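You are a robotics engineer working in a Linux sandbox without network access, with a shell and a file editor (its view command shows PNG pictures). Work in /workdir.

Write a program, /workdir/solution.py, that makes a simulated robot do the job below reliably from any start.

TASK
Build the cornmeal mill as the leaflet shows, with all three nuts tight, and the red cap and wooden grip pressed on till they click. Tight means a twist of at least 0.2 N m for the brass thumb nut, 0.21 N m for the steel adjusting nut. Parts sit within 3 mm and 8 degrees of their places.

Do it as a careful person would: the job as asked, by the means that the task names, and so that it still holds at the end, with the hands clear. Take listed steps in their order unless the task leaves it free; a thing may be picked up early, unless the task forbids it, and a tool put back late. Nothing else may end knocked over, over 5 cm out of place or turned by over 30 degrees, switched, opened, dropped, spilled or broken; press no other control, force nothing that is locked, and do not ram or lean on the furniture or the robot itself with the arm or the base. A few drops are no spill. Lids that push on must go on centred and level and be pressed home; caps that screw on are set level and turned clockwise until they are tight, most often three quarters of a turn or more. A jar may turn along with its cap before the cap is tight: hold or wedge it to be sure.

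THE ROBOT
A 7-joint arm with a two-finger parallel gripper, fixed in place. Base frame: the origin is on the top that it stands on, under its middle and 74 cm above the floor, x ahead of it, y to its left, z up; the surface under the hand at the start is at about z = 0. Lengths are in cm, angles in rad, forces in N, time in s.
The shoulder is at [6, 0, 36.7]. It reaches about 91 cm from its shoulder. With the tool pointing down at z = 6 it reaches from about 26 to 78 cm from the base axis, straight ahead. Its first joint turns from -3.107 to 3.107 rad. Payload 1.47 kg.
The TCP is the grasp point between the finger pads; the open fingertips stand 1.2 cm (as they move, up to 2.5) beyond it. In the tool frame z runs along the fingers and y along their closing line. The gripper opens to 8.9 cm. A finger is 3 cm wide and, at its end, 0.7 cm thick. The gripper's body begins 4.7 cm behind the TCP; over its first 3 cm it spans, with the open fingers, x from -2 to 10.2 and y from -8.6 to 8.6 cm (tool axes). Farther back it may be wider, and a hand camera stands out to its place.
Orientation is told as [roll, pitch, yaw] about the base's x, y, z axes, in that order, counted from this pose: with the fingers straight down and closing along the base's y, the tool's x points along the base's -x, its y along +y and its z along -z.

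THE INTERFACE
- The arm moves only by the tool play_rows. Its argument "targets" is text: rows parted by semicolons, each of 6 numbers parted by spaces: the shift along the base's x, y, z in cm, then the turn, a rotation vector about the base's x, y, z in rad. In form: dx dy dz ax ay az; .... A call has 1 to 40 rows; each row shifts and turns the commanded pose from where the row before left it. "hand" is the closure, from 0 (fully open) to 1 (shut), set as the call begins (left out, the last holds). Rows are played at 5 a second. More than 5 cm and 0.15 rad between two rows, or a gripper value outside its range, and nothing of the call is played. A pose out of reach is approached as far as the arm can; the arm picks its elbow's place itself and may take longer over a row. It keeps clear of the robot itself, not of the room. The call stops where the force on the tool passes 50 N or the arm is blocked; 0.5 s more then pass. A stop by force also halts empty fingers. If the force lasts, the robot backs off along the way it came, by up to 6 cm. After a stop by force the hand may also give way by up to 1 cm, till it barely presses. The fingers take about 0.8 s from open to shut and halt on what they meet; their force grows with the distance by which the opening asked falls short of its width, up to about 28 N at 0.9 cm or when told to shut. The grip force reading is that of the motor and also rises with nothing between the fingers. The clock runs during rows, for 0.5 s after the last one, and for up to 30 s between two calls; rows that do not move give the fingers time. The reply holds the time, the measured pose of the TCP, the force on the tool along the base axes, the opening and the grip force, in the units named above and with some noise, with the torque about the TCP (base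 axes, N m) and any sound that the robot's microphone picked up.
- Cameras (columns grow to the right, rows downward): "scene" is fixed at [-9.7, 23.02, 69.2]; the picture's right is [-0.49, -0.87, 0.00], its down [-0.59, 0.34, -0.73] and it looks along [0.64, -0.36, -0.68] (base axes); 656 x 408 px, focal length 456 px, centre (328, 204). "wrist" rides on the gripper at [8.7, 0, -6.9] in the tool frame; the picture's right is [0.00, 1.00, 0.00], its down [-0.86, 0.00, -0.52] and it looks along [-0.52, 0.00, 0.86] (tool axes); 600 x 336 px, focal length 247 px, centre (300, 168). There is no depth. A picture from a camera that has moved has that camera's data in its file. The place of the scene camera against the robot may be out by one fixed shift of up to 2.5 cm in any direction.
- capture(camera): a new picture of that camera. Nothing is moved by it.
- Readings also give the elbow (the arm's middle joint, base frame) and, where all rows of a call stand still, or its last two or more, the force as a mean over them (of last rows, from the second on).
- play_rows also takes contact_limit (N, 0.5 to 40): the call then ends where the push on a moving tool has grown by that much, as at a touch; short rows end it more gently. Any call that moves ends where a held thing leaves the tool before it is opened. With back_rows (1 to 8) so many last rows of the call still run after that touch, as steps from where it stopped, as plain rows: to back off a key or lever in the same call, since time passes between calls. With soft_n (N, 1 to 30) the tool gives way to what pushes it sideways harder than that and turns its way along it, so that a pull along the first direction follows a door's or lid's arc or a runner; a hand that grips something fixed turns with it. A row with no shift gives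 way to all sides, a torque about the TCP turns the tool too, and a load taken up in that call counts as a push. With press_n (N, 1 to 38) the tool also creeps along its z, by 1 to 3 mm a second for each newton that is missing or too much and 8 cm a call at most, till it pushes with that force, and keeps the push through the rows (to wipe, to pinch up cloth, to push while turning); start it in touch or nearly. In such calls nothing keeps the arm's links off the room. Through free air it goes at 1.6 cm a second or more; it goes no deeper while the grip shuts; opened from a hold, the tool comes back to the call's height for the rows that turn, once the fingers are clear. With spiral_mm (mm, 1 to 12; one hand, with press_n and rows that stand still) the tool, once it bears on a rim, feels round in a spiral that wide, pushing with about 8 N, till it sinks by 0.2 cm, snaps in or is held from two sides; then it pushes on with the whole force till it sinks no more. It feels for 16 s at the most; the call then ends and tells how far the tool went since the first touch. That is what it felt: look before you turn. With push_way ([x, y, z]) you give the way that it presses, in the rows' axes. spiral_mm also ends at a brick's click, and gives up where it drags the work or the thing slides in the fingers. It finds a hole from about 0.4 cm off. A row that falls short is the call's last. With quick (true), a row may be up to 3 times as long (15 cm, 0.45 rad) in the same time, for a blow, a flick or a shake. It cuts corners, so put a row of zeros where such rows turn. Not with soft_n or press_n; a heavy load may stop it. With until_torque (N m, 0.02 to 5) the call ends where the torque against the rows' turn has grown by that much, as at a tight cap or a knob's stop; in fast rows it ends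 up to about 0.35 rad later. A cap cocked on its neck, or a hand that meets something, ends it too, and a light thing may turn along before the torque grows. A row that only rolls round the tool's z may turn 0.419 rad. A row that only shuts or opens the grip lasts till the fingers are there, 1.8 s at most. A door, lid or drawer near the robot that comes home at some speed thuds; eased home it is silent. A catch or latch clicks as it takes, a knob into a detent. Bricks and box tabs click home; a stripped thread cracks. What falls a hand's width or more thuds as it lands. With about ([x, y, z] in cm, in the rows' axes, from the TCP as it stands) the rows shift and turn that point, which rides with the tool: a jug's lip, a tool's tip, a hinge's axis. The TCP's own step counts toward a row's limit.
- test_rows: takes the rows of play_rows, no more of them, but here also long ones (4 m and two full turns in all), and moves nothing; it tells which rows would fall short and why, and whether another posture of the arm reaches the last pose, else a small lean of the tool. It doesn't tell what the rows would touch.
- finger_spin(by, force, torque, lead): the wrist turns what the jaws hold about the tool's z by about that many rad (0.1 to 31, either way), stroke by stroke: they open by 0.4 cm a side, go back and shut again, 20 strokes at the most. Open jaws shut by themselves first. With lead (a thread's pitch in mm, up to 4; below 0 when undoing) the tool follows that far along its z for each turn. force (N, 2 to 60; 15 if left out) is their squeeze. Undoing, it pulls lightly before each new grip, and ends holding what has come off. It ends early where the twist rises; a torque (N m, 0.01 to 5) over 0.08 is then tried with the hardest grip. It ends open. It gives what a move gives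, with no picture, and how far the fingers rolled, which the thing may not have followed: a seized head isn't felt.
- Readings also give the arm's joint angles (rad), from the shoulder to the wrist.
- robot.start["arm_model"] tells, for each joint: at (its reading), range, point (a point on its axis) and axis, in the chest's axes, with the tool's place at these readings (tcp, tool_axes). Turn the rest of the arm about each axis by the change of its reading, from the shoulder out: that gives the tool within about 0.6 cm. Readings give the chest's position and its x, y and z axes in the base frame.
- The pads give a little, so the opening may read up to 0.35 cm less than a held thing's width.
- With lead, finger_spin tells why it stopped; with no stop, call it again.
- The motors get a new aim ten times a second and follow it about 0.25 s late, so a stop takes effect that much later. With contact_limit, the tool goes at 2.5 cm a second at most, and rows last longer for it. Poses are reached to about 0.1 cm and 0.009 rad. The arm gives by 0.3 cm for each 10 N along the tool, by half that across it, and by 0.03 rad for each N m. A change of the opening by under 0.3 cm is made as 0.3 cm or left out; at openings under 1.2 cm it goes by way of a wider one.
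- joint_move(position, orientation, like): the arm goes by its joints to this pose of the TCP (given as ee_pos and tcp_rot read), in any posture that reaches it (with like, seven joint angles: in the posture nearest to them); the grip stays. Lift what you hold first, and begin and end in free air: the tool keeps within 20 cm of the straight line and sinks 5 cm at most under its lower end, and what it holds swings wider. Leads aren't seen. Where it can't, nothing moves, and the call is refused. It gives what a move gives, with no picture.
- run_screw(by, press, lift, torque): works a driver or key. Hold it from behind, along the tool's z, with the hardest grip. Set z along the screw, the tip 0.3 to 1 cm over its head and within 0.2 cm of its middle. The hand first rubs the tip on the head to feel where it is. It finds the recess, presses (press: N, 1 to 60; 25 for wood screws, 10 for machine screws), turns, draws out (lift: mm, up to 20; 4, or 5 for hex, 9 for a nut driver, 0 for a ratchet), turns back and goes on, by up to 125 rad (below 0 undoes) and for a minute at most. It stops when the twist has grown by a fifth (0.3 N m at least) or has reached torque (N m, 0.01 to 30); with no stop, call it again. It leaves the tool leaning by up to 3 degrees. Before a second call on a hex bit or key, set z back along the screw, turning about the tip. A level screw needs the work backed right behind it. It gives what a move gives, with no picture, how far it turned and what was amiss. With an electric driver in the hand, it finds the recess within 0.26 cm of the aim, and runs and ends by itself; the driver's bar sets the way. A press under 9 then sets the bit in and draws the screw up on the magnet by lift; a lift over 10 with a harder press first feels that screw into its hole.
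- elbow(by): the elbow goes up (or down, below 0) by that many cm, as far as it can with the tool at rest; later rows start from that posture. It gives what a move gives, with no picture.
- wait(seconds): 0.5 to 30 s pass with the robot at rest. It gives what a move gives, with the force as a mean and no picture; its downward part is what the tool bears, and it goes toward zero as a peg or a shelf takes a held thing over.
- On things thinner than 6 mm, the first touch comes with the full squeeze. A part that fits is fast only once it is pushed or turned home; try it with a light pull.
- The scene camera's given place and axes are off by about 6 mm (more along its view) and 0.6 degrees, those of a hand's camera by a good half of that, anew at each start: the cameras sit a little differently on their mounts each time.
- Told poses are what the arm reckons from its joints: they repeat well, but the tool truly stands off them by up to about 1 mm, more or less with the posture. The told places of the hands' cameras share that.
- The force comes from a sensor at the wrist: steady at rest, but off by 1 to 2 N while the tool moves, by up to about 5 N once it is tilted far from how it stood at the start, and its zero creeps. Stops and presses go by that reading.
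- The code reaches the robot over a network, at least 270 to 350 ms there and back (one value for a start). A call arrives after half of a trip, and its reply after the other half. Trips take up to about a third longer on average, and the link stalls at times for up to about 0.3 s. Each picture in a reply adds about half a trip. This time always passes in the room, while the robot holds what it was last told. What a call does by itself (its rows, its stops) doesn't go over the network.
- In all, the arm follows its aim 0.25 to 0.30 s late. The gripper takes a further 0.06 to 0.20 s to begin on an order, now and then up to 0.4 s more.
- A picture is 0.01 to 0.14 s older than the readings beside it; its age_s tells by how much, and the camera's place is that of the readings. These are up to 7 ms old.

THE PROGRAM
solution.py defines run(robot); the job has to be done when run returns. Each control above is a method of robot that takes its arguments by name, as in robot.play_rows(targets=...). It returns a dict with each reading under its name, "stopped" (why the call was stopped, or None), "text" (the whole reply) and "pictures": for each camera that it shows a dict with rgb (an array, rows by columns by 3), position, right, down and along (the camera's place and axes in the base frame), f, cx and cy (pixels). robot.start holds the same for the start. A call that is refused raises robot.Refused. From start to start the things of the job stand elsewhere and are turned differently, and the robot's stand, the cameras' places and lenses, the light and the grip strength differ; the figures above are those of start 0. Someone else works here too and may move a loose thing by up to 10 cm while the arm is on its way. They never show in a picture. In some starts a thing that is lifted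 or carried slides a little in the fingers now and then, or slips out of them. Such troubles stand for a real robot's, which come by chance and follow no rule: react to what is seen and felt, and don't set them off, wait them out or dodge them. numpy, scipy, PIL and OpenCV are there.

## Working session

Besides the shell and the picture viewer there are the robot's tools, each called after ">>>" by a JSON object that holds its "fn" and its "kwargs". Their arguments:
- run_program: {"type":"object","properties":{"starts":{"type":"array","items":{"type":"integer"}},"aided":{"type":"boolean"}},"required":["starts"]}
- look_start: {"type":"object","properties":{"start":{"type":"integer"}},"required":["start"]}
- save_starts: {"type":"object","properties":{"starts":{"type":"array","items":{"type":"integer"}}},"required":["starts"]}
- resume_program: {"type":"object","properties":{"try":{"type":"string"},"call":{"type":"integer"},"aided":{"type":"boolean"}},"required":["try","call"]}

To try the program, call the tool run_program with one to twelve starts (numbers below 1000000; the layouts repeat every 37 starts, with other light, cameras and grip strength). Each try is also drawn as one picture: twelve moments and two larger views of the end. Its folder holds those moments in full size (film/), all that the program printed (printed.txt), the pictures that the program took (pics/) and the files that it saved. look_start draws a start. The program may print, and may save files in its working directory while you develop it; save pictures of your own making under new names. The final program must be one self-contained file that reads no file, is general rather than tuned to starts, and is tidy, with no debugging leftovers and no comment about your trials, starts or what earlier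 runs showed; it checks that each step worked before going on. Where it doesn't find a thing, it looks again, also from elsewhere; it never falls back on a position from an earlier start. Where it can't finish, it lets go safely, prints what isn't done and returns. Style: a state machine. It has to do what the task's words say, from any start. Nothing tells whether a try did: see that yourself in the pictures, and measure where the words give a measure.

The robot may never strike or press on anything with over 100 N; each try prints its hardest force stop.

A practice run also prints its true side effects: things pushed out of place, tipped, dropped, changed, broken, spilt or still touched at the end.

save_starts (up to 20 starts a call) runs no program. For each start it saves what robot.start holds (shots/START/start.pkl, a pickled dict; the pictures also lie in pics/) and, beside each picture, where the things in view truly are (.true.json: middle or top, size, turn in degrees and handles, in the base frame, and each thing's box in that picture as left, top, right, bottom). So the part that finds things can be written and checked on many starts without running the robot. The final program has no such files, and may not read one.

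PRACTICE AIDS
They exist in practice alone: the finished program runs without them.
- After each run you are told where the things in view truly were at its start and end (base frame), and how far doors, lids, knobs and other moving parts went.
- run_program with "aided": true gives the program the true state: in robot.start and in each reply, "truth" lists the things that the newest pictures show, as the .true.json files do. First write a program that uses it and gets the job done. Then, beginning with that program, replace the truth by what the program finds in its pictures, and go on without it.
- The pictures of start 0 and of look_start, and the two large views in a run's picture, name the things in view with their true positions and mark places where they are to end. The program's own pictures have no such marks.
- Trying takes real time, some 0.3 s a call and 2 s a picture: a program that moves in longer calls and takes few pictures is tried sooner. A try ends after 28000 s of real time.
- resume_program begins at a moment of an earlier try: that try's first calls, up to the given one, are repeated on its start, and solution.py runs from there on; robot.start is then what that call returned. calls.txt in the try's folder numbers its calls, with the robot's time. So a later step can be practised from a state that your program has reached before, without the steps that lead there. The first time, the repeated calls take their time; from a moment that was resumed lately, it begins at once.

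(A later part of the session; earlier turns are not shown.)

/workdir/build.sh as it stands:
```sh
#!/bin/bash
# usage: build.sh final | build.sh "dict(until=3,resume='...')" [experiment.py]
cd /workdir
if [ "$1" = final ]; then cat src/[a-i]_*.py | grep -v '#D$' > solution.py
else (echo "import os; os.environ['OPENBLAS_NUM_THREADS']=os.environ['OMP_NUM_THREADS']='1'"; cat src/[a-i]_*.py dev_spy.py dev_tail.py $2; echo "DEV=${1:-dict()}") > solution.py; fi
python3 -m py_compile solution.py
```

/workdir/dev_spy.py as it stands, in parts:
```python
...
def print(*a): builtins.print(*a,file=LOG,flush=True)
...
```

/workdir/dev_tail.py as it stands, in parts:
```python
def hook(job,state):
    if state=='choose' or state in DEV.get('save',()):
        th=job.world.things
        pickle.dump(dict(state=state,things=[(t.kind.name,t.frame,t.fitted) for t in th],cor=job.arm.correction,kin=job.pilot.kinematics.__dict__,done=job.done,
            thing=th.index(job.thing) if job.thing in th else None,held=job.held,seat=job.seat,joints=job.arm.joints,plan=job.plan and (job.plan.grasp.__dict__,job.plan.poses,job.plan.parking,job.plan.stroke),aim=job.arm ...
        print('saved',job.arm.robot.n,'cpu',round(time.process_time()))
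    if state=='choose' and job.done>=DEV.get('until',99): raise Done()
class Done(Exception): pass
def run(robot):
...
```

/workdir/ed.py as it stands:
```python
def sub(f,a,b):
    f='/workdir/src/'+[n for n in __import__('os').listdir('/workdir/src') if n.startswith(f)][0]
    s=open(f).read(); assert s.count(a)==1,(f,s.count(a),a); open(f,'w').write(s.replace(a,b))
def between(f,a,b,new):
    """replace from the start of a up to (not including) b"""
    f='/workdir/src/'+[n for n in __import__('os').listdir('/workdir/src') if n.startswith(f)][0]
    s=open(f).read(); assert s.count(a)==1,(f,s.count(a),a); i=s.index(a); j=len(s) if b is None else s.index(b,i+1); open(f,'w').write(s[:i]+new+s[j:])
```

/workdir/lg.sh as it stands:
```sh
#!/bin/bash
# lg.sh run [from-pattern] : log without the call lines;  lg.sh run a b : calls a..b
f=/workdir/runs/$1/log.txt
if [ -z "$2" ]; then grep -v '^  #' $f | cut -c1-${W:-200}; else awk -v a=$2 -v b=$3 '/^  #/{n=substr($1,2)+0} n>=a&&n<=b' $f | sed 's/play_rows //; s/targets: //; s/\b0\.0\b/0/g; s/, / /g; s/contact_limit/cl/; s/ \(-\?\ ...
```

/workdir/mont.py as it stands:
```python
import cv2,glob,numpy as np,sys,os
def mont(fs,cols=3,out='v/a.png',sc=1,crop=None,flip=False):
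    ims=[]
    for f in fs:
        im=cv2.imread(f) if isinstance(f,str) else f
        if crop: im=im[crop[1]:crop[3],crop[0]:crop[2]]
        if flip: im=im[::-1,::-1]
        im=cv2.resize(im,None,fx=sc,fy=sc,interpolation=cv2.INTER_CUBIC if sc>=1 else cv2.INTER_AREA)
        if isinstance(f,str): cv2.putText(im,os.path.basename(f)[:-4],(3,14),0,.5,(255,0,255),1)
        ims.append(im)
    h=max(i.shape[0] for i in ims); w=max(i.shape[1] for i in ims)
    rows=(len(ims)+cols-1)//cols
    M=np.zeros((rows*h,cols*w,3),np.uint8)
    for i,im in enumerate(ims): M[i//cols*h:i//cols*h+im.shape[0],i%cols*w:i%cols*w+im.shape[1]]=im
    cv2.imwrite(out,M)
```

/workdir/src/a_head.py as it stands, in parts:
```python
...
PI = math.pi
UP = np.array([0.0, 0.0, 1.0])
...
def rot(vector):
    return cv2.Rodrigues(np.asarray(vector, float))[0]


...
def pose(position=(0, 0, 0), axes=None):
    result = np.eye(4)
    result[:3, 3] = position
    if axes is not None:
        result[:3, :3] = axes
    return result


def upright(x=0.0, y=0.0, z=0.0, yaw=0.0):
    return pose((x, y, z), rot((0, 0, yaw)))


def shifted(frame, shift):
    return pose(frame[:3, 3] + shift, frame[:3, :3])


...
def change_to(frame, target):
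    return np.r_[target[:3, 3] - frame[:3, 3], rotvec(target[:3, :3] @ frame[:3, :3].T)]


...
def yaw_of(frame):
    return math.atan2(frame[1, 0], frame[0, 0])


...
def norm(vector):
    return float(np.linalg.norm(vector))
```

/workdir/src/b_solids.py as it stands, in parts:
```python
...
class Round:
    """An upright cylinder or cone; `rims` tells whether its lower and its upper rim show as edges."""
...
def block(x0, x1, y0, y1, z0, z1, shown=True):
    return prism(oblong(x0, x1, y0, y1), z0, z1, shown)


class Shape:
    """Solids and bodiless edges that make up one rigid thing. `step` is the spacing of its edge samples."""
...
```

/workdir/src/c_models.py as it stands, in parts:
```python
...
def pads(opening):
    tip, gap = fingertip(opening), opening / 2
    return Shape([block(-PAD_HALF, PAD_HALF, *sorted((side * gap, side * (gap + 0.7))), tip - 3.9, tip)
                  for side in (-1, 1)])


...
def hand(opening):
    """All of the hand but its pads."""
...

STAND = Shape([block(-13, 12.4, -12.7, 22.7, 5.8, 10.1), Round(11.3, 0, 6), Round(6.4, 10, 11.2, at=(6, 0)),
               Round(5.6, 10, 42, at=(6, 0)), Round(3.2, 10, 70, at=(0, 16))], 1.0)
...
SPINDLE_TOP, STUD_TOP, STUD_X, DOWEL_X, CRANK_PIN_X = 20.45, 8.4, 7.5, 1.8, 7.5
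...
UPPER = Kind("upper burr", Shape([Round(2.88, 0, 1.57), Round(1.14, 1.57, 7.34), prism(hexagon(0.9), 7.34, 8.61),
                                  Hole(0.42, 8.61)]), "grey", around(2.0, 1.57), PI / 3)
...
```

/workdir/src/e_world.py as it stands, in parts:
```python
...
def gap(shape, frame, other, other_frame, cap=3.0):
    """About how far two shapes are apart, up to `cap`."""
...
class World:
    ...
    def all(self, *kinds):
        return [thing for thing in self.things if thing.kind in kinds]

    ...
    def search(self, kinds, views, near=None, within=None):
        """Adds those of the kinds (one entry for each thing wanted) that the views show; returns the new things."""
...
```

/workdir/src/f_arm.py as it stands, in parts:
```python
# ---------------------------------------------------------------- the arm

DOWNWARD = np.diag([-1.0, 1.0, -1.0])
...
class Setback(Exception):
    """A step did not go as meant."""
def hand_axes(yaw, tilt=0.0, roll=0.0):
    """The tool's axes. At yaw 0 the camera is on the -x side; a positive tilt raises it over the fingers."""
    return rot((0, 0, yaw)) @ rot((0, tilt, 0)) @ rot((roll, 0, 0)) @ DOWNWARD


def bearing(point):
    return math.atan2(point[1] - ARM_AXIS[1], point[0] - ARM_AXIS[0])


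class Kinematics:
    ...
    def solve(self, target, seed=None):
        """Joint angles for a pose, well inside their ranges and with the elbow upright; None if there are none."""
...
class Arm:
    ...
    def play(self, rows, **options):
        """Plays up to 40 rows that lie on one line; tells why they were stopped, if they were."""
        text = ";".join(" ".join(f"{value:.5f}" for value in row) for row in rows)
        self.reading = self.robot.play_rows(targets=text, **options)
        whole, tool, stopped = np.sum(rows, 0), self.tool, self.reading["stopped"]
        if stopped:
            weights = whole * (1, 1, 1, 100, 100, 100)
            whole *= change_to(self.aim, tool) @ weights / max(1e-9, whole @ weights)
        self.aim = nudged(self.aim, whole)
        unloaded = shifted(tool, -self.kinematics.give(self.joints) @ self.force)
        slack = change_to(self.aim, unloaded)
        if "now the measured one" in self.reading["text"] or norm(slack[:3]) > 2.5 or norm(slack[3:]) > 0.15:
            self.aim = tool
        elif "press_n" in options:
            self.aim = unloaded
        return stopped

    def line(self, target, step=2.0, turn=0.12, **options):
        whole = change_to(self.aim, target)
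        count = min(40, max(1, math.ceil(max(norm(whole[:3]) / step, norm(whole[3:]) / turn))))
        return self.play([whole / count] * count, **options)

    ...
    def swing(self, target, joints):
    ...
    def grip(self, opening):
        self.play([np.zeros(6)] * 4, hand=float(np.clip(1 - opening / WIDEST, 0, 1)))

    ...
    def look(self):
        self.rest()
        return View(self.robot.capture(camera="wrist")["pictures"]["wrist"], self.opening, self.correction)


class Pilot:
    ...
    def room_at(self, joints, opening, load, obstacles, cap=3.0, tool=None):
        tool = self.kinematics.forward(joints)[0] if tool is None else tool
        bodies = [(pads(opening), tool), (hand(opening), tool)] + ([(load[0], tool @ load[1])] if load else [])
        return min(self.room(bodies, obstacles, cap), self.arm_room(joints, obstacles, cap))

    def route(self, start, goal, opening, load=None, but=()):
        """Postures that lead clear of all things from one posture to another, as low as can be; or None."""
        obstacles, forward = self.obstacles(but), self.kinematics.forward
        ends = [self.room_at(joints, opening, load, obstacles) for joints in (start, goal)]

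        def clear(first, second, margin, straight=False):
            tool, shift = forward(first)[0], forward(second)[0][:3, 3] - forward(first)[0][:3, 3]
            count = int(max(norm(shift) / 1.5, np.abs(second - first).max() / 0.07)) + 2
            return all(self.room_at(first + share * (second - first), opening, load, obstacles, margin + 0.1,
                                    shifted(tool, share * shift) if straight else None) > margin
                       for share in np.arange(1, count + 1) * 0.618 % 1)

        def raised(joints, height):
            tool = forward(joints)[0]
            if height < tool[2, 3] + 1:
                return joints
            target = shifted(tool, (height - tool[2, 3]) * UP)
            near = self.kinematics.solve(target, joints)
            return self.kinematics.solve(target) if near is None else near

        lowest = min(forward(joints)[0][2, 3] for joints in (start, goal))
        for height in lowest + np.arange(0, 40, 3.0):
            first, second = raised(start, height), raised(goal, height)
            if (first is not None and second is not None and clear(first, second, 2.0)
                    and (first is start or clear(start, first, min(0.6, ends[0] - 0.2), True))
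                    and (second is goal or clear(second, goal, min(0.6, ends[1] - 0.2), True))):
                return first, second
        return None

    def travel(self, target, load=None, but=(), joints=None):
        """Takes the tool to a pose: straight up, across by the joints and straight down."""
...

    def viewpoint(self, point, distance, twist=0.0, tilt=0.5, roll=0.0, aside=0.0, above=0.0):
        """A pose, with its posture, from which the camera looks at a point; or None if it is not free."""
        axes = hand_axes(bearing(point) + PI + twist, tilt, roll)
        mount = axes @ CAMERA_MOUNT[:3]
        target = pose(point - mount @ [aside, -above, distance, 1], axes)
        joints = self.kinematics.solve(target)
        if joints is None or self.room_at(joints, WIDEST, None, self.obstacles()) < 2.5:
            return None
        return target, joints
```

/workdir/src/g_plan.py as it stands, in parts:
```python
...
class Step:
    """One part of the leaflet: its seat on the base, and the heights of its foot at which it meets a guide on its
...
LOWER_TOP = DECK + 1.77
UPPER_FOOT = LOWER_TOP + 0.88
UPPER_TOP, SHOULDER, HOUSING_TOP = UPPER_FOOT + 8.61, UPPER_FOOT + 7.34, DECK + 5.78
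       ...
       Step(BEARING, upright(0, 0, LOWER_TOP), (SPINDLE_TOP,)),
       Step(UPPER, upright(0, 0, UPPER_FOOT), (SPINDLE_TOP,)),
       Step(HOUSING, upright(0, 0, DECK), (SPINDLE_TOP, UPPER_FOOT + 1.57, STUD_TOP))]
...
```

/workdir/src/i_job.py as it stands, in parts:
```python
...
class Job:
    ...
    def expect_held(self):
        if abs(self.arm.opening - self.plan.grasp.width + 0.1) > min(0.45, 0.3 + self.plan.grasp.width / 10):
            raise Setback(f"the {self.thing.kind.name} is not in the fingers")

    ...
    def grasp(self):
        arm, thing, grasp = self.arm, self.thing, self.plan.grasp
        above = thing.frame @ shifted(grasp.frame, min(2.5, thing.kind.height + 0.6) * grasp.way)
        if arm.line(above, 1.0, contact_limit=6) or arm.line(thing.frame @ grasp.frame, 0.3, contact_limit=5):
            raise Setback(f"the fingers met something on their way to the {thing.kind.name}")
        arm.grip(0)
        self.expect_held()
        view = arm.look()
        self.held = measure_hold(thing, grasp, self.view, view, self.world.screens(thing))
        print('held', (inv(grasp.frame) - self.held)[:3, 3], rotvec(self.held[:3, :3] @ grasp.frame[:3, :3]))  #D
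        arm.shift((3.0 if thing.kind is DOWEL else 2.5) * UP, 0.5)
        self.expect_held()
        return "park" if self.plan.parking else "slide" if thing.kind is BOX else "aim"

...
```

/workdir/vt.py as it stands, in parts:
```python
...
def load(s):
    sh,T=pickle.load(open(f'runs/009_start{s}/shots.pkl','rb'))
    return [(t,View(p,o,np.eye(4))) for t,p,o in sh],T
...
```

View /workdir/runs/023_start2/film.png

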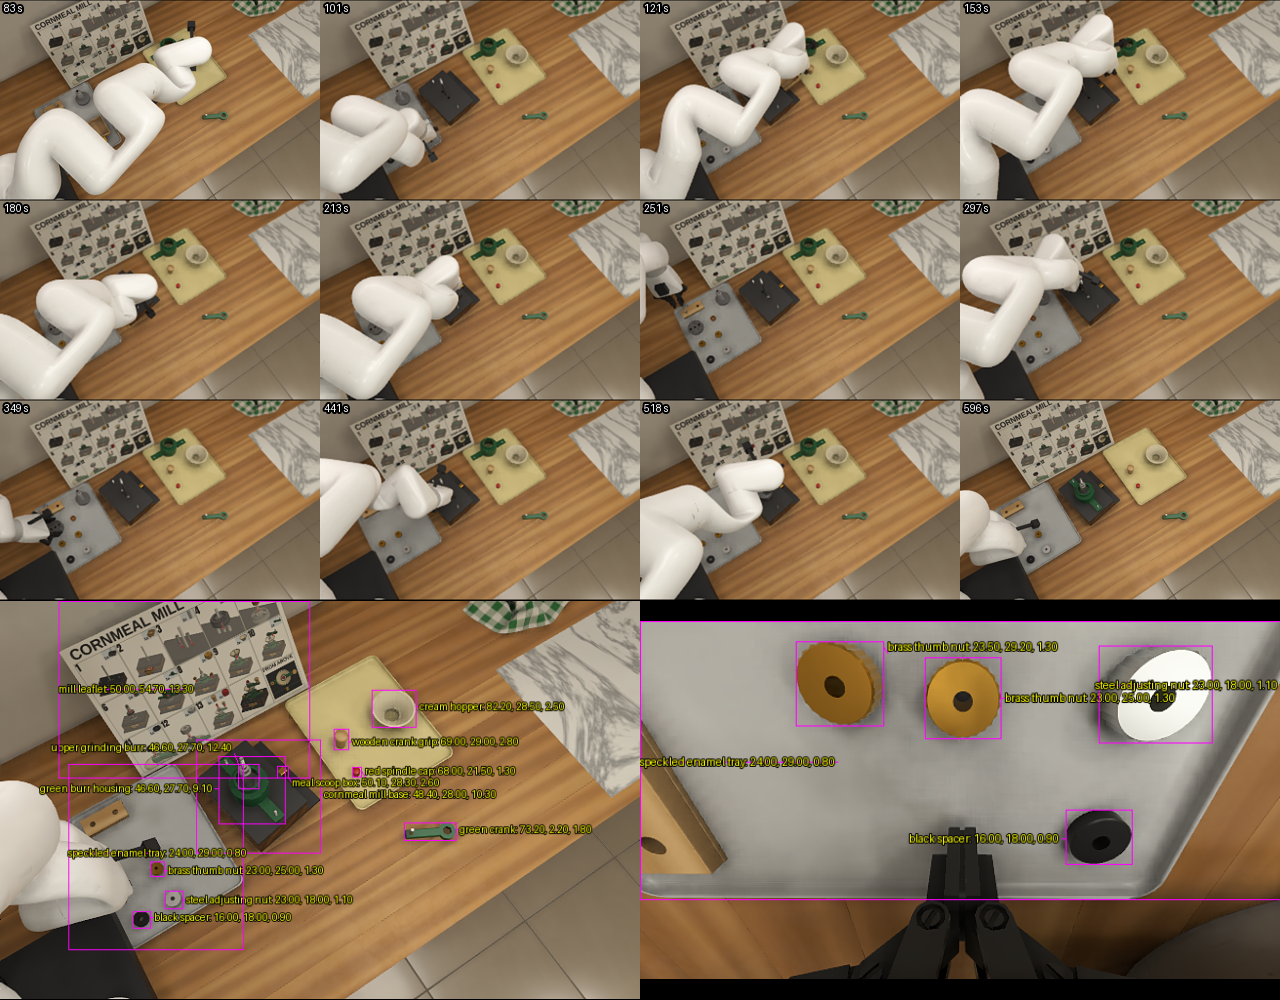

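```bash
cd /workdir && cat > x2.py <<'EOF'
def experiment(job):
    arm=job.arm; R=arm.robot.r
    def test(rows):
        x=R.test_rows(targets=";".join(" ".join(f"{v:.4f}" for v in r) for r in rows)); return x
    arm.grip(3.8)
    job.pilot.travel(pose((16,25,9.3),hand_axes(PI)))
    x=test([[0,0,-1,0,0,0]]*7); print({k:v for k,v in x.items() if k not in('pictures','truth')})
    for yaw in (PI,PI-.8,PI+.8,PI-1.57,PI+1.57):
        for p in ((16,25),(16,18),(18,18),(20,18),(16,28),(16,0),(20,0),(24,0),(16,-16)):
            d=change_to(arm.aim,pose((*p,16),hand_axes(yaw)))
            x=test([[0,0,6.7,0,0,0],[d[0],d[1],0,*d[3:]]]+[[0,0,-.5,0,0,0]]*26)
            print(round(yaw,2),p,x['text'].replace('\n',' | ')[:420])
    x=R.play_rows(targets=";".join(["0 0 -.5 0 0 0"]*12),contact_limit=5); print({k:v for k,v in x.items() if k not in('pictures','truth')})
EOF
./build.sh "dict(resume='/workdir/runs/023_start2/st_310.pkl')" x2.py
```

```text
(no output)
```

>>> {"fn": "resume_program", "kwargs": {"try": "023_start2", "call": 310, "aided": true}}

```text
start 2: the program ran to its end; ended at 605 s after 52 calls; force stops 0; side effects: none; picture: runs/024_start2/film.png
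truly, at the start (base frame, cm): cornmeal mill base middle [48.4, 28.0, 10.3], turned 101.0 degrees; meal scoop box middle [30.8, 21.6, 1.8], turned 0.0 degrees; steel dowel middle [16.0, 40.5, 2.2], turned 0.0 degrees; steel dowel middle [21.0, 40.5, 2.2], turned 0.0 degrees; lower grinding burr middle [16.5, 32.5, 1.3], turned 0.0 degrees; bronze bearing middle [24.0, 32.5, 0.9], turned 0.0 degrees; upper grinding burr middle [31.2, 38.0, 4.7], turned 0.0 degrees; green burr housing middle [74.5, 39.0, 3.3], turned 0.0 degrees; cream hopper middle [82.2, 28.5, 2.5], turned 0.0 degrees; green crank middle [73.2, 2.2, 1.8], turned 152.0 degrees; black spacer middle [16.0, 18.0, 0.9], turned 0.0 degrees; brass thumb nut middle [16.0, 25.0, 1.3], turned 0.0 degrees; brass thumb nut middle [23.0, 25.0, 1.3], turned 0.0 degrees; steel adjusting nut middle [23.0, 18.0, 1.1], turned 0.0 degrees; red spindle cap middle [68.0, 21.5, 1.3], turned 0.0 degrees; wooden crank grip middle [69.0, 29.0, 2.8], turned 0.0 degrees
truly, at the end (base frame, cm): cornmeal mill base middle [48.4, 28.0, 10.3], turned 101.0 degrees; meal scoop box middle [50.1, 28.3, 2.6], turned 101.0 degrees; upper grinding burr middle [46.6, 27.7, 12.4], turned 101.0 degrees; green burr housing middle [46.6, 27.7, 9.1], turned 101.0 degrees; cream hopper middle [82.2, 28.5, 2.5], turned 0.0 degrees; green crank middle [73.2, 2.2, 1.8], turned 152.0 degrees; black spacer middle [16.0, 18.0, 0.9], turned 0.0 degrees; brass thumb nut middle [23.5, 29.2, 1.3], turned 0.0 degrees; brass thumb nut middle [23.0, 25.0, 1.3], turned 0.0 degrees; steel adjusting nut middle [23.0, 18.0, 1.1], turned 0.0 degrees; red spindle cap middle [68.0, 21.5, 1.3], turned 0.0 degrees; wooden crank grip middle [69.0, 29.0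, 2.8], turned 0.0 degrees; speckled enamel tray middle [24.0, 29.0, 0.8], turned 0.0 degrees; mill leaflet middle [50.0, 54.7, 13.3], turned 0.0 degrees
```

```bash
cd /workdir && ./lg.sh 024_start2 | head -1; W=1800 ./lg.sh 024_start2 | sed -n '1p;$p' ; grep -v '^  #' runs/024_start2/log.txt | tail -3 | cut -c1-1800;  W=330 ./lg.sh 024_start2 | sed -n 2,46p
```

```text
{'stopped': None, 'text': "would fall short: row 6, 7 (row 6: the arm would meet the robot's body; short by 0.9 cm and 0.0 rad; no clear posture reaches the last pose from here; it does with the tool 
{'stopped': None, 'text': "would fall short: row 6, 7 (row 6: the arm would meet the robot's body; short by 0.9 cm and 0.0 rad; no clear posture reaches the last pose from here; it does with the tool turned by [-0.262, 0.0, 0.0] rad about the base axes)", 'would fall short': "row 6, 7 (row 6: the arm would meet the robot's body; short by 0.9 cm and 0.0 rad; no clear posture reaches the last pose from here; it does with the tool turned by [-0.262, 0.0, 0.0] rad about the base axes)"}
cpu 1
4.71 (16, -16) would fall short: row 2, 3, 4, 5, 6, 7, 8, 9, 10, 11, 12, 13, 14, 15, 16, 17, 18, 19, 20, 21, 22, 23, 24, 25, 26, 27, 28 (row 2: joint 4 at its end (1 is at the shoulder); short by 29.4 cm and 1.117 rad; no clear posture reaches the last pose from here; it does with the tool turned by [0.0, 0.262, 0.0] rad about the base axes)
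{'stopped': None, 'text': "time_s: 604.6\nee_pos: [16.02, 24.99, 4.08]\ntcp_rot: [-0.003, -0.003, -3.14]\nwrist_force: [0.3, 0.1, 0.2]\nmoment: [-0.02, 0.04, 0.0]\nopening: 3.74\nfinger_force: 0.1\njoint angles: [1.162, 0.284, 0.007, 2.906, -0.058, -0.051, 1.225]\nelbow: [11.2, 12.2, 63.3]\nout of reach, approached as far as the arm can: row 11 (row 11: the arm would meet the robot's body; short by 0.3 cm and 0.0 rad)\njoints allow a turn about the tool's z of: [0.0, -1.745]\nchest position: [0.01, 0.0, 36.69]\nchest axes: [[1.0, 0.0, 0.0], [0.0, 1.0, 0.0], [0.0, 0.0, 1.0]]", 'time_s': 604.6, 'ee_pos': [16.02, 24.99, 4.08], 'tcp_rot': [-0.003, -0.003, -3.14], 'wrist_force': [0.3, 0.1, 0.2], 'moment': [-0.02, 0.04, 0.0], 'opening': 3.74, 'finger_force': 0.1, 'joint angles': [1.162, 0.284, 0.007, 2.906, -0.058, -0.051, 1.225], 'elbow': [11.2, 12.2, 63.3], 'out of reach, approached as far as the arm can': "row 11 (row 11: the arm would meet the robot's body; short by 0.3 cm and 0.0 rad)", "joints allow a turn about the tool's z of": [0.0, -1.745], 'chest position': [0.01, 0.0, 36.69], 'chest axes': [[1.0, 0.0, 0.0], [0.0, 1.0, 0.0], [0.0, 0.0, 1.0]]}
cpu 1
3.14 (16, 25) would fall short: row 27, 28 (row 27: the arm would meet the robot's body; short by 0.6 cm and 0.0 rad; no clear posture reaches the last pose from here; it does with the tool turned by [-0.262, 0.0, 0.0] rad about the base axes)
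3.14 (16, 18) would fall short: row 26, 27, 28 (row 26: the arm would meet the robot's body; short by 0.6 cm and 0.0 rad; no clear posture reaches the last pose from here; it does with the tool turned by [-0.192, 0.192, 0.0] rad about the base axes)
3.14 (18, 18) every row is in reach
3.14 (20, 18) every row is in reach
3.14 (16, 28) every row is in reach
3.14 (16, 0) would fall short: row 2, 3, 4, 5, 6, 7, 8, 9, 10, 11, 12, 13, 14, 15, 16, 17, 18, 19, 20, 21, 22, 23, 24, 25, 26, 27, 28 (row 2: joint 4 at its end (1 is at the shoulder); short by 13.3 cm and 0.0 rad; no clear posture reaches the last pose from here; it does with the tool turned by [0.0, 0.524, 0.0] rad about the b
3.14 (20, 0) would fall short: row 2, 3, 4, 5, 6, 7, 8, 9, 10, 11, 12, 13, 14, 15, 16, 17, 18, 19, 20, 21, 22, 23, 24, 25, 26, 27, 28 (row 2: joint 2, 4 at its end (1 is at the shoulder); short by 10.9 cm and 0.0 rad; another posture of the arm reaches the last pose)
3.14 (24, 0) every row is in reach
3.14 (16, -16) would fall short: row 2, 3, 4, 5, 6, 7, 8, 9, 10, 11, 12, 13, 14, 15, 16, 17, 18, 19, 20, 21, 22, 23, 24, 25, 26, 27, 28 (row 2: joint 2, 4 at its end (1 is at the shoulder); short by 29.0 cm and 0.0 rad; no clear posture reaches the last pose from here; it does with the tool turned by [0.262, 0.0, 0.0] rad about 
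2.34 (16, 25) would fall short: row 19, 20, 21, 22, 23, 24, 25, 26, 27, 28 (row 19: the arm would meet the robot's body; short by 0.4 cm and 0.0 rad; no clear posture reaches the last pose from here; it does with the tool turned by [-0.524, 0.0, 0.0] rad about the base axes)
2.34 (16, 18) would fall short: row 9, 10, 11, 12, 13, 14, 15, 16, 17, 18, 19, 20, 21, 22, 23, 24, 25, 26, 27, 28 (row 9: the arm would meet the robot's body; short by 0.4 cm and 0.0 rad; no clear posture reaches the last pose from here)
2.34 (18, 18) would fall short: row 21, 22, 23, 24, 25, 26, 27, 28 (row 21: the arm would meet the robot's body; short by 0.4 cm and 0.0 rad; no clear posture reaches the last pose from here; it does with the tool turned by [0.0, 0.262, 0.0] rad about the base axes)
2.34 (20, 18) every row is in reach
2.34 (16, 28) every row is in reach
2.34 (16, 0) would fall short: row 2, 3, 4, 5, 6, 7, 8, 9, 10, 11, 12, 13, 14, 15, 16, 17, 18, 19, 20, 21, 22, 23, 24, 25, 26, 27, 28 (row 2: joint 2, 4 at its end (1 is at the shoulder); short by 13.0 cm and 0.419 rad; no clear posture reaches the last pose from here)
2.34 (20, 0) would fall short: row 2, 3, 4, 5, 6, 7, 8, 9, 10, 11, 12, 13, 14, 15, 16, 17, 18, 19, 20, 21, 22, 23, 24, 25, 26, 27, 28 (row 2: joint 2, 4 at its end (1 is at the shoulder); short by 10.7 cm and 0.332 rad; another posture of the arm reaches the last pose)
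2.34 (24, 0) every row is in reach
2.34 (16, -16) would fall short: row 2, 3, 4, 5, 6, 7, 8, 9, 10, 11, 12, 13, 14, 15, 16, 17, 18, 19, 20, 21, 22, 23, 24, 25, 26, 27, 28 (row 2: joint 2, 4 at its end (1 is at the shoulder); short by 29.0 cm and 0.576 rad; another posture of the arm reaches the last pose)
3.94 (16, 25) every row is in reach
3.94 (16, 18) would fall short: row 9, 10, 11, 12, 13, 14, 15, 16, 17, 18, 19, 20, 21, 22, 23, 24, 25, 26, 27, 28 (row 9: the arm would meet the robot's body; short by 0.4 cm and 0.0 rad; no clear posture reaches the last pose from here; it does with the tool turned by [0.0, 0.524, 0.0] rad about the base axes)
3.94 (18, 18) would fall short: row 21, 22, 23, 24, 25, 26, 27, 28 (row 21: the arm would meet the robot's body; short by 0.4 cm and 0.0 rad; no clear posture reaches the last pose from here; it does with the tool turned by [-0.192, 0.175, 0.0] rad about the base axes)
3.94 (20, 18) every row is in reach
3.94 (16, 28) every row is in reach
3.94 (16, 0) would fall short: row 2, 3, 4, 5, 6, 7, 8, 9, 10, 11, 12, 13, 14, 15, 16, 17, 18, 19, 20, 21, 22, 23, 24, 25, 26, 27, 28 (row 2: joint 2, 4 at its end (1 is at the shoulder); short by 13.0 cm and 0.419 rad; no clear posture reaches the last pose from here)
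3.94 (20, 0) would fall short: row 2, 3, 4, 5, 6, 7, 8, 9, 10, 11, 12, 13, 14, 15, 16, 17, 18, 19, 20, 21, 22, 23, 24, 25, 26, 27, 28 (row 2: joint 2, 4 at its end (1 is at the shoulder); short by 10.7 cm and 0.332 rad; another posture of the arm reaches the last pose)
3.94 (24, 0) every row is in reach
3.94 (16, -16) would fall short: row 2, 3, 4, 5, 6, 7, 8, 9, 10, 11, 12, 13, 14, 15, 16, 17, 18, 19, 20, 21, 22, 23, 24, 25, 26, 27, 28 (row 2: joint 2, 4 at its end (1 is at the shoulder); short by 29.0 cm and 0.576 rad; no clear posture reaches the last pose from here; it does with the tool turned by [0.367, 0.384, 0.0] rad ab
1.57 (16, 25) every row is in reach
1.57 (16, 18) would fall short: row 9, 10, 11, 12, 13, 14, 15, 16, 17, 18, 19, 20, 21, 22, 23, 24, 25, 26, 27, 28 (row 9: the arm would meet the robot's body; short by 0.4 cm and 0.0 rad; no clear posture reaches the last pose from here)
1.57 (18, 18) would fall short: row 19, 20, 21, 22, 23, 24, 25, 26, 27, 28 (row 19: the arm would meet the robot's body; short by 0.3 cm and 0.0 rad; no clear posture reaches the last pose from here; it does with the tool turned by [0.0, 0.524, 0.0] rad about the base axes)
1.57 (20, 18) would fall short: row 22, 23, 24, 25, 26, 27, 28 (row 22: the arm would meet the robot's body; short by 0.3 cm and 0.0 rad; no clear posture reaches the last pose from here; it does with the tool turned by [-0.192, 0.192, 0.0] rad about the base axes)
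1.57 (16, 28) every row is in reach
1.57 (16, 0) would fall short: row 2, 3, 4, 5, 6, 7, 8, 9, 10, 11, 12, 13, 14, 15, 16, 17, 18, 19, 20, 21, 22, 23, 24, 25, 26, 27, 28 (row 2: joint 2, 4 at its end (1 is at the shoulder); short by 13.0 cm and 0.803 rad; no clear posture reaches the last pose from here)
1.57 (20, 0) would fall short: row 2, 3, 4, 5, 6, 7, 8, 9, 10, 11, 12, 13, 14, 15, 16, 17, 18, 19, 20, 21, 22, 23, 24, 25, 26, 27, 28 (row 2: joint 2, 4 at its end (1 is at the shoulder); short by 10.8 cm and 0.663 rad; no clear posture reaches the last pose from here; it does with the tool turned by [-0.192, 0.192, 0.0] rad abo
1.57 (24, 0) every row is in reach
1.57 (16, -16) would fall short: row 2, 3, 4, 5, 6, 7, 8, 9, 10, 11, 12, 13, 14, 15, 16, 17, 18, 19, 20, 21, 22, 23, 24, 25, 26, 27, 28 (row 2: joint 4 at its end (1 is at the shoulder); short by 29.4 cm and 1.117 rad; another posture of the arm reaches the last pose)
4.71 (16, 25) every row is in reach
4.71 (16, 18) would fall short: row 9, 10, 11, 12, 13, 14, 15, 16, 17, 18, 19, 20, 21, 22, 23, 24, 25, 26, 27, 28 (row 9: the arm would meet the robot's body; short by 0.4 cm and 0.0 rad; no clear posture reaches the last pose from here)
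4.71 (18, 18) would fall short: row 19, 20, 21, 22, 23, 24, 25, 26, 27, 28 (row 19: the arm would meet the robot's body; short by 0.3 cm and 0.0 rad; no clear posture reaches the last pose from here; it does with the tool turned by [0.0, 0.524, 0.0] rad about the base axes)
4.71 (20, 18) would fall short: row 22, 23, 24, 25, 26, 27, 28 (row 22: the arm would meet the robot's body; short by 0.3 cm and 0.0 rad; no clear posture reaches the last pose from here; it does with the tool turned by [0.0, 0.262, 0.0] rad about the base axes)
4.71 (16, 28) every row is in reach
4.71 (16, 0) would fall short: row 2, 3, 4, 5, 6, 7, 8, 9, 10, 11, 12, 13, 14, 15, 16, 17, 18, 19, 20, 21, 22, 23, 24, 25, 26, 27, 28 (row 2: joint 2, 4 at its end (1 is at the shoulder); short by 13.0 cm and 0.803 rad; no clear posture reaches the last pose from here)
4.71 (20, 0) would fall short: row 2, 3, 4, 5, 6, 7, 8, 9, 10, 11, 12, 13, 14, 15, 16, 17, 18, 19, 20, 21, 22, 23, 24, 25, 26, 27, 28 (row 2: joint 2, 4 at its end (1 is at the shoulder); short by 10.8 cm and 0.663 rad; no clear posture reaches the last pose from here; it does with the tool turned by [0.0, 0.262, 0.0] rad about 
4.71 (24, 0) every row is in reach
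4.71 (16, -16) would fall short: row 2, 3, 4, 5, 6, 7, 8, 9, 10, 11, 12, 13, 14, 15, 16, 17, 18, 19, 20, 21, 22, 23, 24, 25, 26, 27, 28 (row 2: joint 4 at its end (1 is at the shoulder); short by 29.4 cm and 1.117 rad; no clear posture reaches the last pose from here; it does with the tool turned by [0.0, 0.262, 0.0] rad about t
```

```bash
cd /workdir && cat > x2.py <<'EOF'
def experiment(job):
    import re
    arm=job.arm; R=arm.robot.r; out=[]
    def test(rows):
        return R.test_rows(targets=";".join(" ".join(f"{v:.4f}" for v in r) for r in rows))['text']
    job.pilot.travel(pose((30,16,25),hand_axes(PI+.6)))
    for o in (3.8,0,8.9):
        arm.grip(o)
        for yaw in np.arange(-2.0,2.1,.4 if o==3.8 else .8):
            for tilt in (0,.25,-.25,.5,-.45,.7) if o==3.8 else (0,.5):
                for p,way in (((31,19,3),(-1,0,0)),((31,19,8),(-1,0,0)),((27,37,3),(-.707,-.707,0)),((9,41,3),(0,-1,0))):
                    if o!=3.8 and p!=(31,19,3): continue
                    T=pose(p,hand_axes(bearing(p)+PI+yaw,tilt)); d=change_to(arm.aim,shifted(T,(25-p[2])*UP))
                    t=test([[*d[:3],0,0,0],[0,0,0,*d[3:]],[0,0,p[2]-25,0,0,0]]+[[*(.5*np.array(way)),0,0,0]]*37)
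                    m=re.search(r'\(row (\d+): ([^;]*); short by ([\d.]+) cm',t)
                    out.append((o,yaw,tilt,T,way,m and (int(m[1]),m[2],float(m[3]))))
    pickle.dump(out,open('selfcol.pkl','wb'))
EOF
./build.sh "dict(resume='/workdir/runs/023_start2/st_310.pkl')" x2.py
```

```text
(no output)
```

>>> {"fn": "resume_program", "kwargs": {"try": "023_start2", "call": 310, "aided": true}}

```text
start 2: the program ran to its end; ended at 680 s after 295 calls; force stops 0; side effects: none; picture: runs/025_start2/film.png
truly, at the start (base frame, cm): cornmeal mill base middle [48.4, 28.0, 10.3], turned 101.0 degrees; meal scoop box middle [30.8, 21.6, 1.8], turned 0.0 degrees; steel dowel middle [16.0, 40.5, 2.2], turned 0.0 degrees; steel dowel middle [21.0, 40.5, 2.2], turned 0.0 degrees; lower grinding burr middle [16.5, 32.5, 1.3], turned 0.0 degrees; bronze bearing middle [24.0, 32.5, 0.9], turned 0.0 degrees; upper grinding burr middle [31.2, 38.0, 4.7], turned 0.0 degrees; green burr housing middle [74.5, 39.0, 3.3], turned 0.0 degrees; cream hopper middle [82.2, 28.5, 2.5], turned 0.0 degrees; green crank middle [73.2, 2.2, 1.8], turned 152.0 degrees; black spacer middle [16.0, 18.0, 0.9], turned 0.0 degrees; brass thumb nut middle [16.0, 25.0, 1.3], turned 0.0 degrees; brass thumb nut middle [23.0, 25.0, 1.3], turned 0.0 degrees; steel adjusting nut middle [23.0, 18.0, 1.1], turned 0.0 degrees; red spindle cap middle [68.0, 21.5, 1.3], turned 0.0 degrees; wooden crank grip middle [69.0, 29.0, 2.8], turned 0.0 degrees
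truly, at the end (base frame, cm): cornmeal mill base middle [48.4, 28.0, 10.3], turned 101.0 degrees; meal scoop box middle [50.1, 28.3, 2.6], turned 101.0 degrees; upper grinding burr middle [46.6, 27.7, 12.4], turned 101.0 degrees; green burr housing middle [46.6, 27.7, 9.1], turned 101.0 degrees; cream hopper middle [82.2, 28.5, 2.5], turned 0.0 degrees; green crank middle [73.2, 2.2, 1.8], turned 152.0 degrees; black spacer middle [16.0, 18.0, 0.9], turned 0.0 degrees; brass thumb nut middle [16.0, 25.0, 1.3], turned 0.0 degrees; brass thumb nut middle [23.0, 25.0, 1.3], turned 0.0 degrees; steel adjusting nut middle [23.0, 18.0, 1.1], turned 0.0 degrees; red spindle cap middle [68.0, 21.5, 1.3], turned 0.0 degrees; wooden crank grip middle [69.0, 29.0, 2.8], turned 0.0 degrees; speckled enamel tray middle [24.0, 29.0, 0.8], turned 0.0 degrees
```

```bash
cd /workdir && cat > d1.py <<'EOF'
exec(open('vt.py').read())
D=pickle.load(open('runs/025_start2/selfcol.pkl','rb'))
import collections
print(collections.Counter((d[5] and (d[5][1], d[5][0]>3)) for d in D))
PL=Shape([block(-13, 12.3, -12.5, 22.5, 6, 10)],.5)
for o,yaw,tilt,T,way,m in D:
    if m and m[0]>3 and 'body' in m[1]:
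        F=shifted(T,np.array(way)*(.5*(m[0]-3)-m[2]))
        g=[round(min(gap(hand(x),F,PL,np.eye(4),9),gap(pads(x),F,PL,np.eye(4),9)),1) for x in (o,8.9)]
        if T[0,3]==31 and (o!=3.8 or tilt in(0,.5,-.45)): print(o,round(yaw_of(T@pose(axes=DOWNWARD))%(2*PI),2),tilt,F[:3,3].round(1),g)
EOF
python3 d1.py
```

```text
Counter({("the arm would meet the robot's body", True): 270, None: 18})
3.8 1.79 0 [20.8 19.   3. ] [1.8, -0.0]
3.8 1.79 0 [17.9 19.   8. ] [0.8, -0.2]
3.8 1.79 0.5 [21.3 19.   3. ] [1.5, -0.2]
3.8 1.79 0.5 [18.9 19.   8. ] [0.7, 0.2]
3.8 1.79 -0.45 [20.3 19.   3. ] [1.8, 0.1]
3.8 1.79 -0.45 [17.9 19.   8. ] [0.6, -0.2]
3.8 2.19 0 [19.9 19.   3. ] [1.6, 0.2]
3.8 2.19 0 [17.6 19.   8. ] [0.8, 0.1]
3.8 2.19 0.5 [21.2 19.   3. ] [0.5, -0.2]
3.8 2.19 0.5 [18.9 19.   8. ] [0.8, 0.1]
3.8 2.19 -0.45 [18.6 19.   3. ] [1.7, 0.5]
3.8 2.19 -0.45 [17.3 19.   8. ] [1.0, -0.3]
3.8 2.59 0 [18. 19.  3.] [0.7, 0.6]
3.8 2.59 0 [16.9 19.   8. ] [1.1, 0.5]
3.8 2.59 0.5 [21.4 19.   3. ] [0.1, 0.1]
3.8 2.59 0.5 [18.3 19.   8. ] [0.9, 0.3]
3.8 2.59 -0.45 [16.3 19.   3. ] [1.2, 0.6]
3.8 2.59 -0.45 [17.2 19.   8. ] [1.0, 0.6]
3.8 2.99 0 [16.8 19.   3. ] [1.1, 1.1]
3.8 2.99 0 [15.9 19.   8. ] [1.4, 1.1]
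3.8 2.99 0.5 [24.3 19.   3. ] [1.3, 1.3]
3.8 2.99 0.5 [17.1 19.   8. ] [1.0, 0.7]
3.8 2.99 -0.45 [14.1 19.   3. ] [0.8, 0.5]
3.8 2.99 -0.45 [16.5 19.   8. ] [1.0, 1.6]
3.8 3.39 0 [16.9 19.   3. ] [0.8, 0.8]
3.8 3.39 0 [16.1 19.   8. ] [1.3, 1.1]
3.8 3.39 0.5 [24.2 19.   3. ] [1.2, 1.2]
3.8 3.39 0.5 [17.3 19.   8. ] [1.0, 1.0]
3.8 3.39 -0.45 [14.2 19.   3. ] [0.6, 0.7]
3.8 3.39 -0.45 [16.7 19.   8. ] [1.0, 1.2]
3.8 3.79 0 [18.1 19.   3. ] [0.7, 0.7]
3.8 3.79 0 [17.1 19.   8. ] [1.0, 0.4]
3.8 3.79 0.5 [23. 19.  3.] [1.0, 1.0]
3.8 3.79 0.5 [18.4 19.   8. ] [0.7, 0.3]
3.8 3.79 -0.45 [15.4 19.   3. ] [0.5, 0.1]
3.8 3.79 -0.45 [17.3 19.   8. ] [1.0, 0.4]
3.8 4.19 0 [19.6 19.   3. ] [1.2, -0.1]
3.8 4.19 0 [17.7 19.   8. ] [0.8, -0.0]
3.8 4.19 0.5 [21.3 19.   3. ] [0.8, -0.3]
3.8 4.19 0.5 [18.9 19.   8. ] [0.7, 0.0]
3.8 4.19 -0.45 [17.2 19.   3. ] [0.3, -0.3]
3.8 4.19 -0.45 [17.4 19.   8. ] [0.9, -0.3]
3.8 4.59 0 [20.9 19.   3. ] [1.9, -0.0]
3.8 4.59 0 [17.9 19.   8. ] [0.8, -0.2]
3.8 4.59 0.5 [21.1 19.   3. ] [1.6, -0.2]
3.8 4.59 0.5 [18.7 19.   8. ] [0.5, 0.1]
3.8 4.59 -0.45 [20.6 19.   3. ] [1.8, 0.0]
3.8 4.59 -0.45 [18.1 19.   8. ] [0.5, 0.0]
3.8 4.99 0 [20.7 19.   3. ] [1.8, -0.1]
3.8 4.99 0 [17.9 19.   8. ] [0.8, -0.1]
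3.8 4.99 0.5 [20.1 19.   3. ] [1.8, 0.2]
3.8 4.99 0.5 [17.7 19.   8. ] [0.6, -0.3]
3.8 4.99 -0.45 [21.3 19.   3. ] [1.4, -0.2]
3.8 4.99 -0.45 [18.8 19.   8. ] [0.6, 0.0]
3.8 5.39 0 [19.7 19.   3. ] [1.5, 0.3]
3.8 5.39 0 [17.5 19.   8. ] [0.8, 0.2]
3.8 5.39 0.5 [18.2 19.   3. ] [1.6, 0.6]
3.8 5.39 0.5 [17.4 19.   8. ] [1.2, -0.1]
3.8 5.39 -0.45 [21.4 19.   3. ] [0.8, 0.3]
3.8 5.39 -0.45 [18.7 19.   8. ] [0.8, 0.1]
3.8 5.79 0 [18.4 19.   3. ] [-0.1, -0.1]
3.8 5.79 0 [16.8 19.   8. ] [1.1, 0.6]
3.8 5.79 0.5 [16. 19.  3.] [1.4, 0.6]
3.8 5.79 0.5 [17.2 19.   8. ] [1.1, 0.8]
3.8 5.79 -0.45 [21.5 19.   3. ] [0.3, 0.3]
3.8 5.79 -0.45 [17.8 19.   8. ] [0.5, 0.3]
0 1.79 0 [19.1 19.   3. ] [1.1, -1.4]
0 1.79 0.5 [19.6 19.   3. ] [1.1, -1.8]
0 2.59 0 [17.9 19.   3. ] [0.7, 0.5]
0 2.59 0.5 [21.4 19.   3. ] [0.1, 0.1]
0 3.39 0 [16.9 19.   3. ] [0.8, 0.8]
0 3.39 0.5 [24.2 19.   3. ] [1.2, 1.2]
0 4.19 0 [19. 19.  3.] [0.9, -0.4]
0 4.19 0.5 [20.9 19.   3. ] [0.6, -0.7]
0 4.99 0 [19.3 19.   3. ] [1.2, -1.1]
0 4.99 0.5 [18.9 19.   3. ] [1.6, -1.0]
0 5.79 0 [18.4 19.   3. ] [-0.1, -0.1]
0 5.79 0.5 [16. 19.  3.] [1.7, 0.6]
8.9 1.79 0 [22.5 19.   3. ] [1.5, 1.5]
8.9 1.79 0.5 [23.2 19.   3. ] [1.7, 1.7]
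8.9 2.59 0 [18.9 19.   3. ] [1.2, 1.2]
8.9 2.59 0.5 [21.8 19.   3. ] [0.3, 0.3]
8.9 3.39 0 [16.9 19.   3. ] [0.8, 0.8]
8.9 3.39 0.5 [24.2 19.   3. ] [1.2, 1.2]
8.9 4.19 0 [20.4 19.   3. ] [0.3, 0.3]
8.9 4.19 0.5 [23.3 19.   3. ] [1.7, 1.7]
8.9 4.99 0 [22.4 19.   3. ] [1.4, 1.4]
8.9 4.99 0.5 [21.5 19.   3. ] [1.5, 1.5]
8.9 5.79 0 [18.6 19.   3. ] [-0.1, -0.1]
8.9 5.79 0.5 [16.3 19.   3. ] [0.8, 0.8]
```

```bash
cd /workdir
cat > e1.py <<'EOF'
exec(open('/workdir/ed.py').read())
between('c','STAND = Shape','# -------','''# the robot's stand, with the margin that the arm keeps from it by itself
STAND = Shape([block(-13, 14.1, -14.3, 24.3, 4.5, 11.8), Round(11.3, 0, 6), Round(5.6, 10, 42, at=(6, 0)),
               Round(3.2, 10, 70, at=(0, 16))], 1.0)


''')
sub('g','UPPER_FOOT = LOWER_TOP + 0.88','UPPER_FOOT = 8.1')
sub('g','Step(UPPER, upright(0, 0, UPPER_FOOT), (SPINDLE_TOP,))','Step(UPPER, upright(0, 0, UPPER_FOOT), (SPINDLE_TOP, LOWER_TOP + 0.88))')
sub('f','''        if stopped:
            weights''','''        stopped = stopped or self.reading.get(FELL_SHORT)
        if stopped:
            weights''')
sub('f','EASY = ','FELL_SHORT = "out of reach, approached as far as the arm can"\nEASY = ')
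between('f','    def route(self','    def viewpoint(','''    def waypoints(self, first, second, level):
        """Postures from one posture to another, by the joints; with `level`, such that what is held stays upright."""
        kinematics, change = self.kinematics, second - first
        legs = math.ceil(max(abs(change[0]) / 1.2, np.abs(change).max() / (0.7 if level else 3.2), 0.1))
        postures = [first + change * leg / legs for leg in range(legs + 1)]
        ends = [kinematics.forward(joints)[0] for joints in (first, second)]
        for leg in range(1, legs if level else 1):
            tool = kinematics.forward(postures[leg])[0]
            turn = tool[:3, :3] @ ends[0][:3, :3].T
            axes = rot((0, 0, math.atan2(turn[1, 0] - turn[0, 1], turn[0, 0] + turn[1, 1]))) @ ends[0][:3, :3]
            place = (*tool[:2, 3], max(tool[2, 3], min(end[2, 3] for end in ends)))
            better = kinematics.solve(pose(place, axes), postures[leg])
            if better is not None and np.abs(better - postures[leg]).max() < 0.9:
                postures[leg] = better
        return postures

    def route(self, start, goal, opening, load=None, but=()):
        """Postures that lead clear of all things from over one posture to over another, as low as can be; or None."""
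        obstacles, forward = self.obstacles(but), self.kinematics.forward
        ends = [self.room_at(joints, opening, load, obstacles) for joints in (start, goal)]

        def clear(first, second, margin, straight=False):
            tool, shift = forward(first)[0], forward(second)[0][:3, 3] - forward(first)[0][:3, 3]
            count = int(max(norm(shift) / 1.5, np.abs(second - first).max() / 0.07)) + 2
            return all(self.room_at(first + share * (second - first), opening, load, obstacles, margin + 0.1,
                                    shifted(tool, share * shift) if straight else None) > margin
                       for share in np.arange(1, count + 1) * 0.618 % 1)

        def raised(joints, height):
            tool = forward(joints)[0]
            if height < tool[2, 3] + 1:
                return joints
            target = shifted(tool, (height - tool[2, 3]) * UP)
            near = self.kinematics.solve(target, joints)
            return self.kinematics.solve(target) if near is None else near

        lowest = min(forward(joints)[0][2, 3] for joints in (start, goal))
        for height in lowest + np.arange(0, 40, 3.0):
            first, second = raised(start, height), raised(goal, height)
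            if first is None or second is None:
                continue
            postures = [first, *self.waypoints(first, second, load is not None)[1:-1], second]
            if (all(clear(*leg, 2.0) for leg in zip(postures, postures[1:]))
                    and (first is start or clear(start, first, min(0.6, ends[0] - 0.2), True))
                    and (second is goal or clear(second, goal, min(0.6, ends[1] - 0.2), True))):
                return postures
        return None

    def travel(self, target, load=None, but=(), joints=None):
        """Takes the tool to a pose: straight up, across by the joints and straight down."""
        arm, forward = self.arm, self.kinematics.forward
        goal, stopped = self.kinematics.solve(target) if joints is None else joints, None
        for _ in range(3):
            start = arm.joints
            postures = None if goal is None or stopped else self.route(start, goal, round(arm.opening, 1), load, but)
            if postures is None:
                raise Setback("there is no clear way")
            stopped = postures[0] is not start and arm.line(forward(postures[0])[0], 3.0)
            if np.abs(arm.joints - postures[0]).max() < 0.3:
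                break
        for posture in postures[1:]:
            stopped = stopped or arm.swing(forward(posture)[0], posture)
        stopped = stopped or (postures[-1] is not goal and arm.line(target, 3.0))
        if stopped:
            raise Setback(f"the arm was stopped on its way ({stopped})")

''')
sub('i','''        arm.grip(0)
        self.expect_held()
        view = arm.look()
''','''        arm.grip(0)
        if arm.opening < 0.1:
            arm.grip(grasp.loose)
            return "approach"
        self.expect_held()
        view = arm.look()
''')
EOF
python3 e1.py && sed -i "s/    if state=='choose' and job.done>=DEV.get('until',99): raise Done()/    if state=='choose' and job.done>=DEV.get('until',99): raise Done()/" dev_tail.py && cat > x2.py <<'EOF'
def experiment(job):
    u=job.world.first(UPPER); u.frame[2,3]=8.1
    job.run('choose')
EOF
./build.sh "dict(until=8,strokes=6,resume='/workdir/runs/023_start2/st_310.pkl',save=('insert','screw','press'))" x2.py; cat t7.py
```

```text
from vt import *
def desc(p,F):
    T=F@p.grasp.frame; q=K.solve(T); q2=K.solve(p.poses[-1]@p.grasp.frame)
    return 'tilt %.2f q7 %.1f>%.1f'%(math.asin(T[2,0]),q[6],q2[6])
for d in sys.argv[1:]:
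    W,D=loadw(d); K=Kinematics(D['start']); P=Planner(Pilot(None,K,W)); base=W.first(BASE).frame
    tr=[tframe(t) for t in D['truth'] if 'adjusting' in t['name']][0]; W.first(STEEL_NUT).frame=tr
    rack=W.first(RACK); W.things+=[Thing(DOWEL,rack.frame@upright(x,0,.3)) for x in (-2.5,2.5)]
    out=[]
    for st in STEPS:
        t0=time.time(); th=[t for t in W.all(st.kind) if not t.fitted][0]
        p=P.to_seat(th,th.frame,st); s=''
        if p is None:
            p=P.parking(th,st)
            if p: s='PARK(%s at %s) '%(desc(p,th.frame),p.poses[-1][:2,3].round()); th.frame=p.poses[-1]; p=P.to_seat(th,th.frame,st)
        out.append('%s %s%s %.0fs'%(st.kind.name[:9],s,desc(p,th.frame) if p else 'NONE',time.time()-t0))
        th.frame=base@st.seat; th.fitted=True
    print(d,' | '.join(out),flush=True)
```

>>> {"fn": "resume_program", "kwargs": {"try": "023_start2", "call": 310, "aided": true}}

```text
start 2: the program ran to its end; ended at 718 s after 78 calls; force stops 0; side effects: none; picture: runs/026_start2/film.png
truly, at the start (base frame, cm): cornmeal mill base middle [48.4, 28.0, 10.3], turned 101.0 degrees; meal scoop box middle [30.8, 21.6, 1.8], turned 0.0 degrees; steel dowel middle [16.0, 40.5, 2.2], turned 0.0 degrees; steel dowel middle [21.0, 40.5, 2.2], turned 0.0 degrees; lower grinding burr middle [16.5, 32.5, 1.3], turned 0.0 degrees; bronze bearing middle [24.0, 32.5, 0.9], turned 0.0 degrees; upper grinding burr middle [31.2, 38.0, 4.7], turned 0.0 degrees; green burr housing middle [74.5, 39.0, 3.3], turned 0.0 degrees; cream hopper middle [82.2, 28.5, 2.5], turned 0.0 degrees; green crank middle [73.2, 2.2, 1.8], turned 152.0 degrees; black spacer middle [16.0, 18.0, 0.9], turned 0.0 degrees; brass thumb nut middle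 [16.0, 25.0, 1.3], turned 0.0 degrees; brass thumb nut middle [23.0, 25.0, 1.3], turned 0.0 degrees; steel adjusting nut middle [23.0, 18.0, 1.1], turned 0.0 degrees; red spindle cap middle [68.0, 21.5, 1.3], turned 0.0 degrees; wooden crank grip middle [69.0, 29.0, 2.8], turned 0.0 degrees
truly, at the end (base frame, cm): cornmeal mill base middle [48.4, 28.0, 10.3], turned 101.0 degrees; meal scoop box middle [50.1, 28.3, 2.6], turned 101.0 degrees; upper grinding burr middle [46.6, 27.7, 12.4], turned 101.0 degrees; green burr housing middle [46.6, 27.7, 9.1], turned 101.0 degrees; cream hopper middle [82.2, 28.5, 2.5], turned 0.0 degrees; green crank middle [73.2, 2.2, 1.8], turned 152.0 degrees; black spacer middle [16.0, 18.0, 0.9], turned 0.0 degrees; brass thumb nut middle [16.0, 25.0, 1.3], turned 0.0 degrees; brass thumb nut middle [48.1, 20.3, 8.2], turned 145.0 degrees; steel adjusting nut middle [23.0, 18.0, 1.1], turned 0.0 degrees; red spindle cap middle [68.0, 21.5, 1.3], turned 0.0 degrees; wooden crank grip middle [69.0, 29.0, 2.8], turned 0.0 degrees; speckled enamel tray middle [24.0, 29.0, 0.8], turned 0.0 degrees; pale yellow enamel tray middle [76.0, 29.0, 0.6], turned 0.0 degrees; mill leaflet middle [50.0, 54.7, 13.3], turned 0.0 degrees
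```

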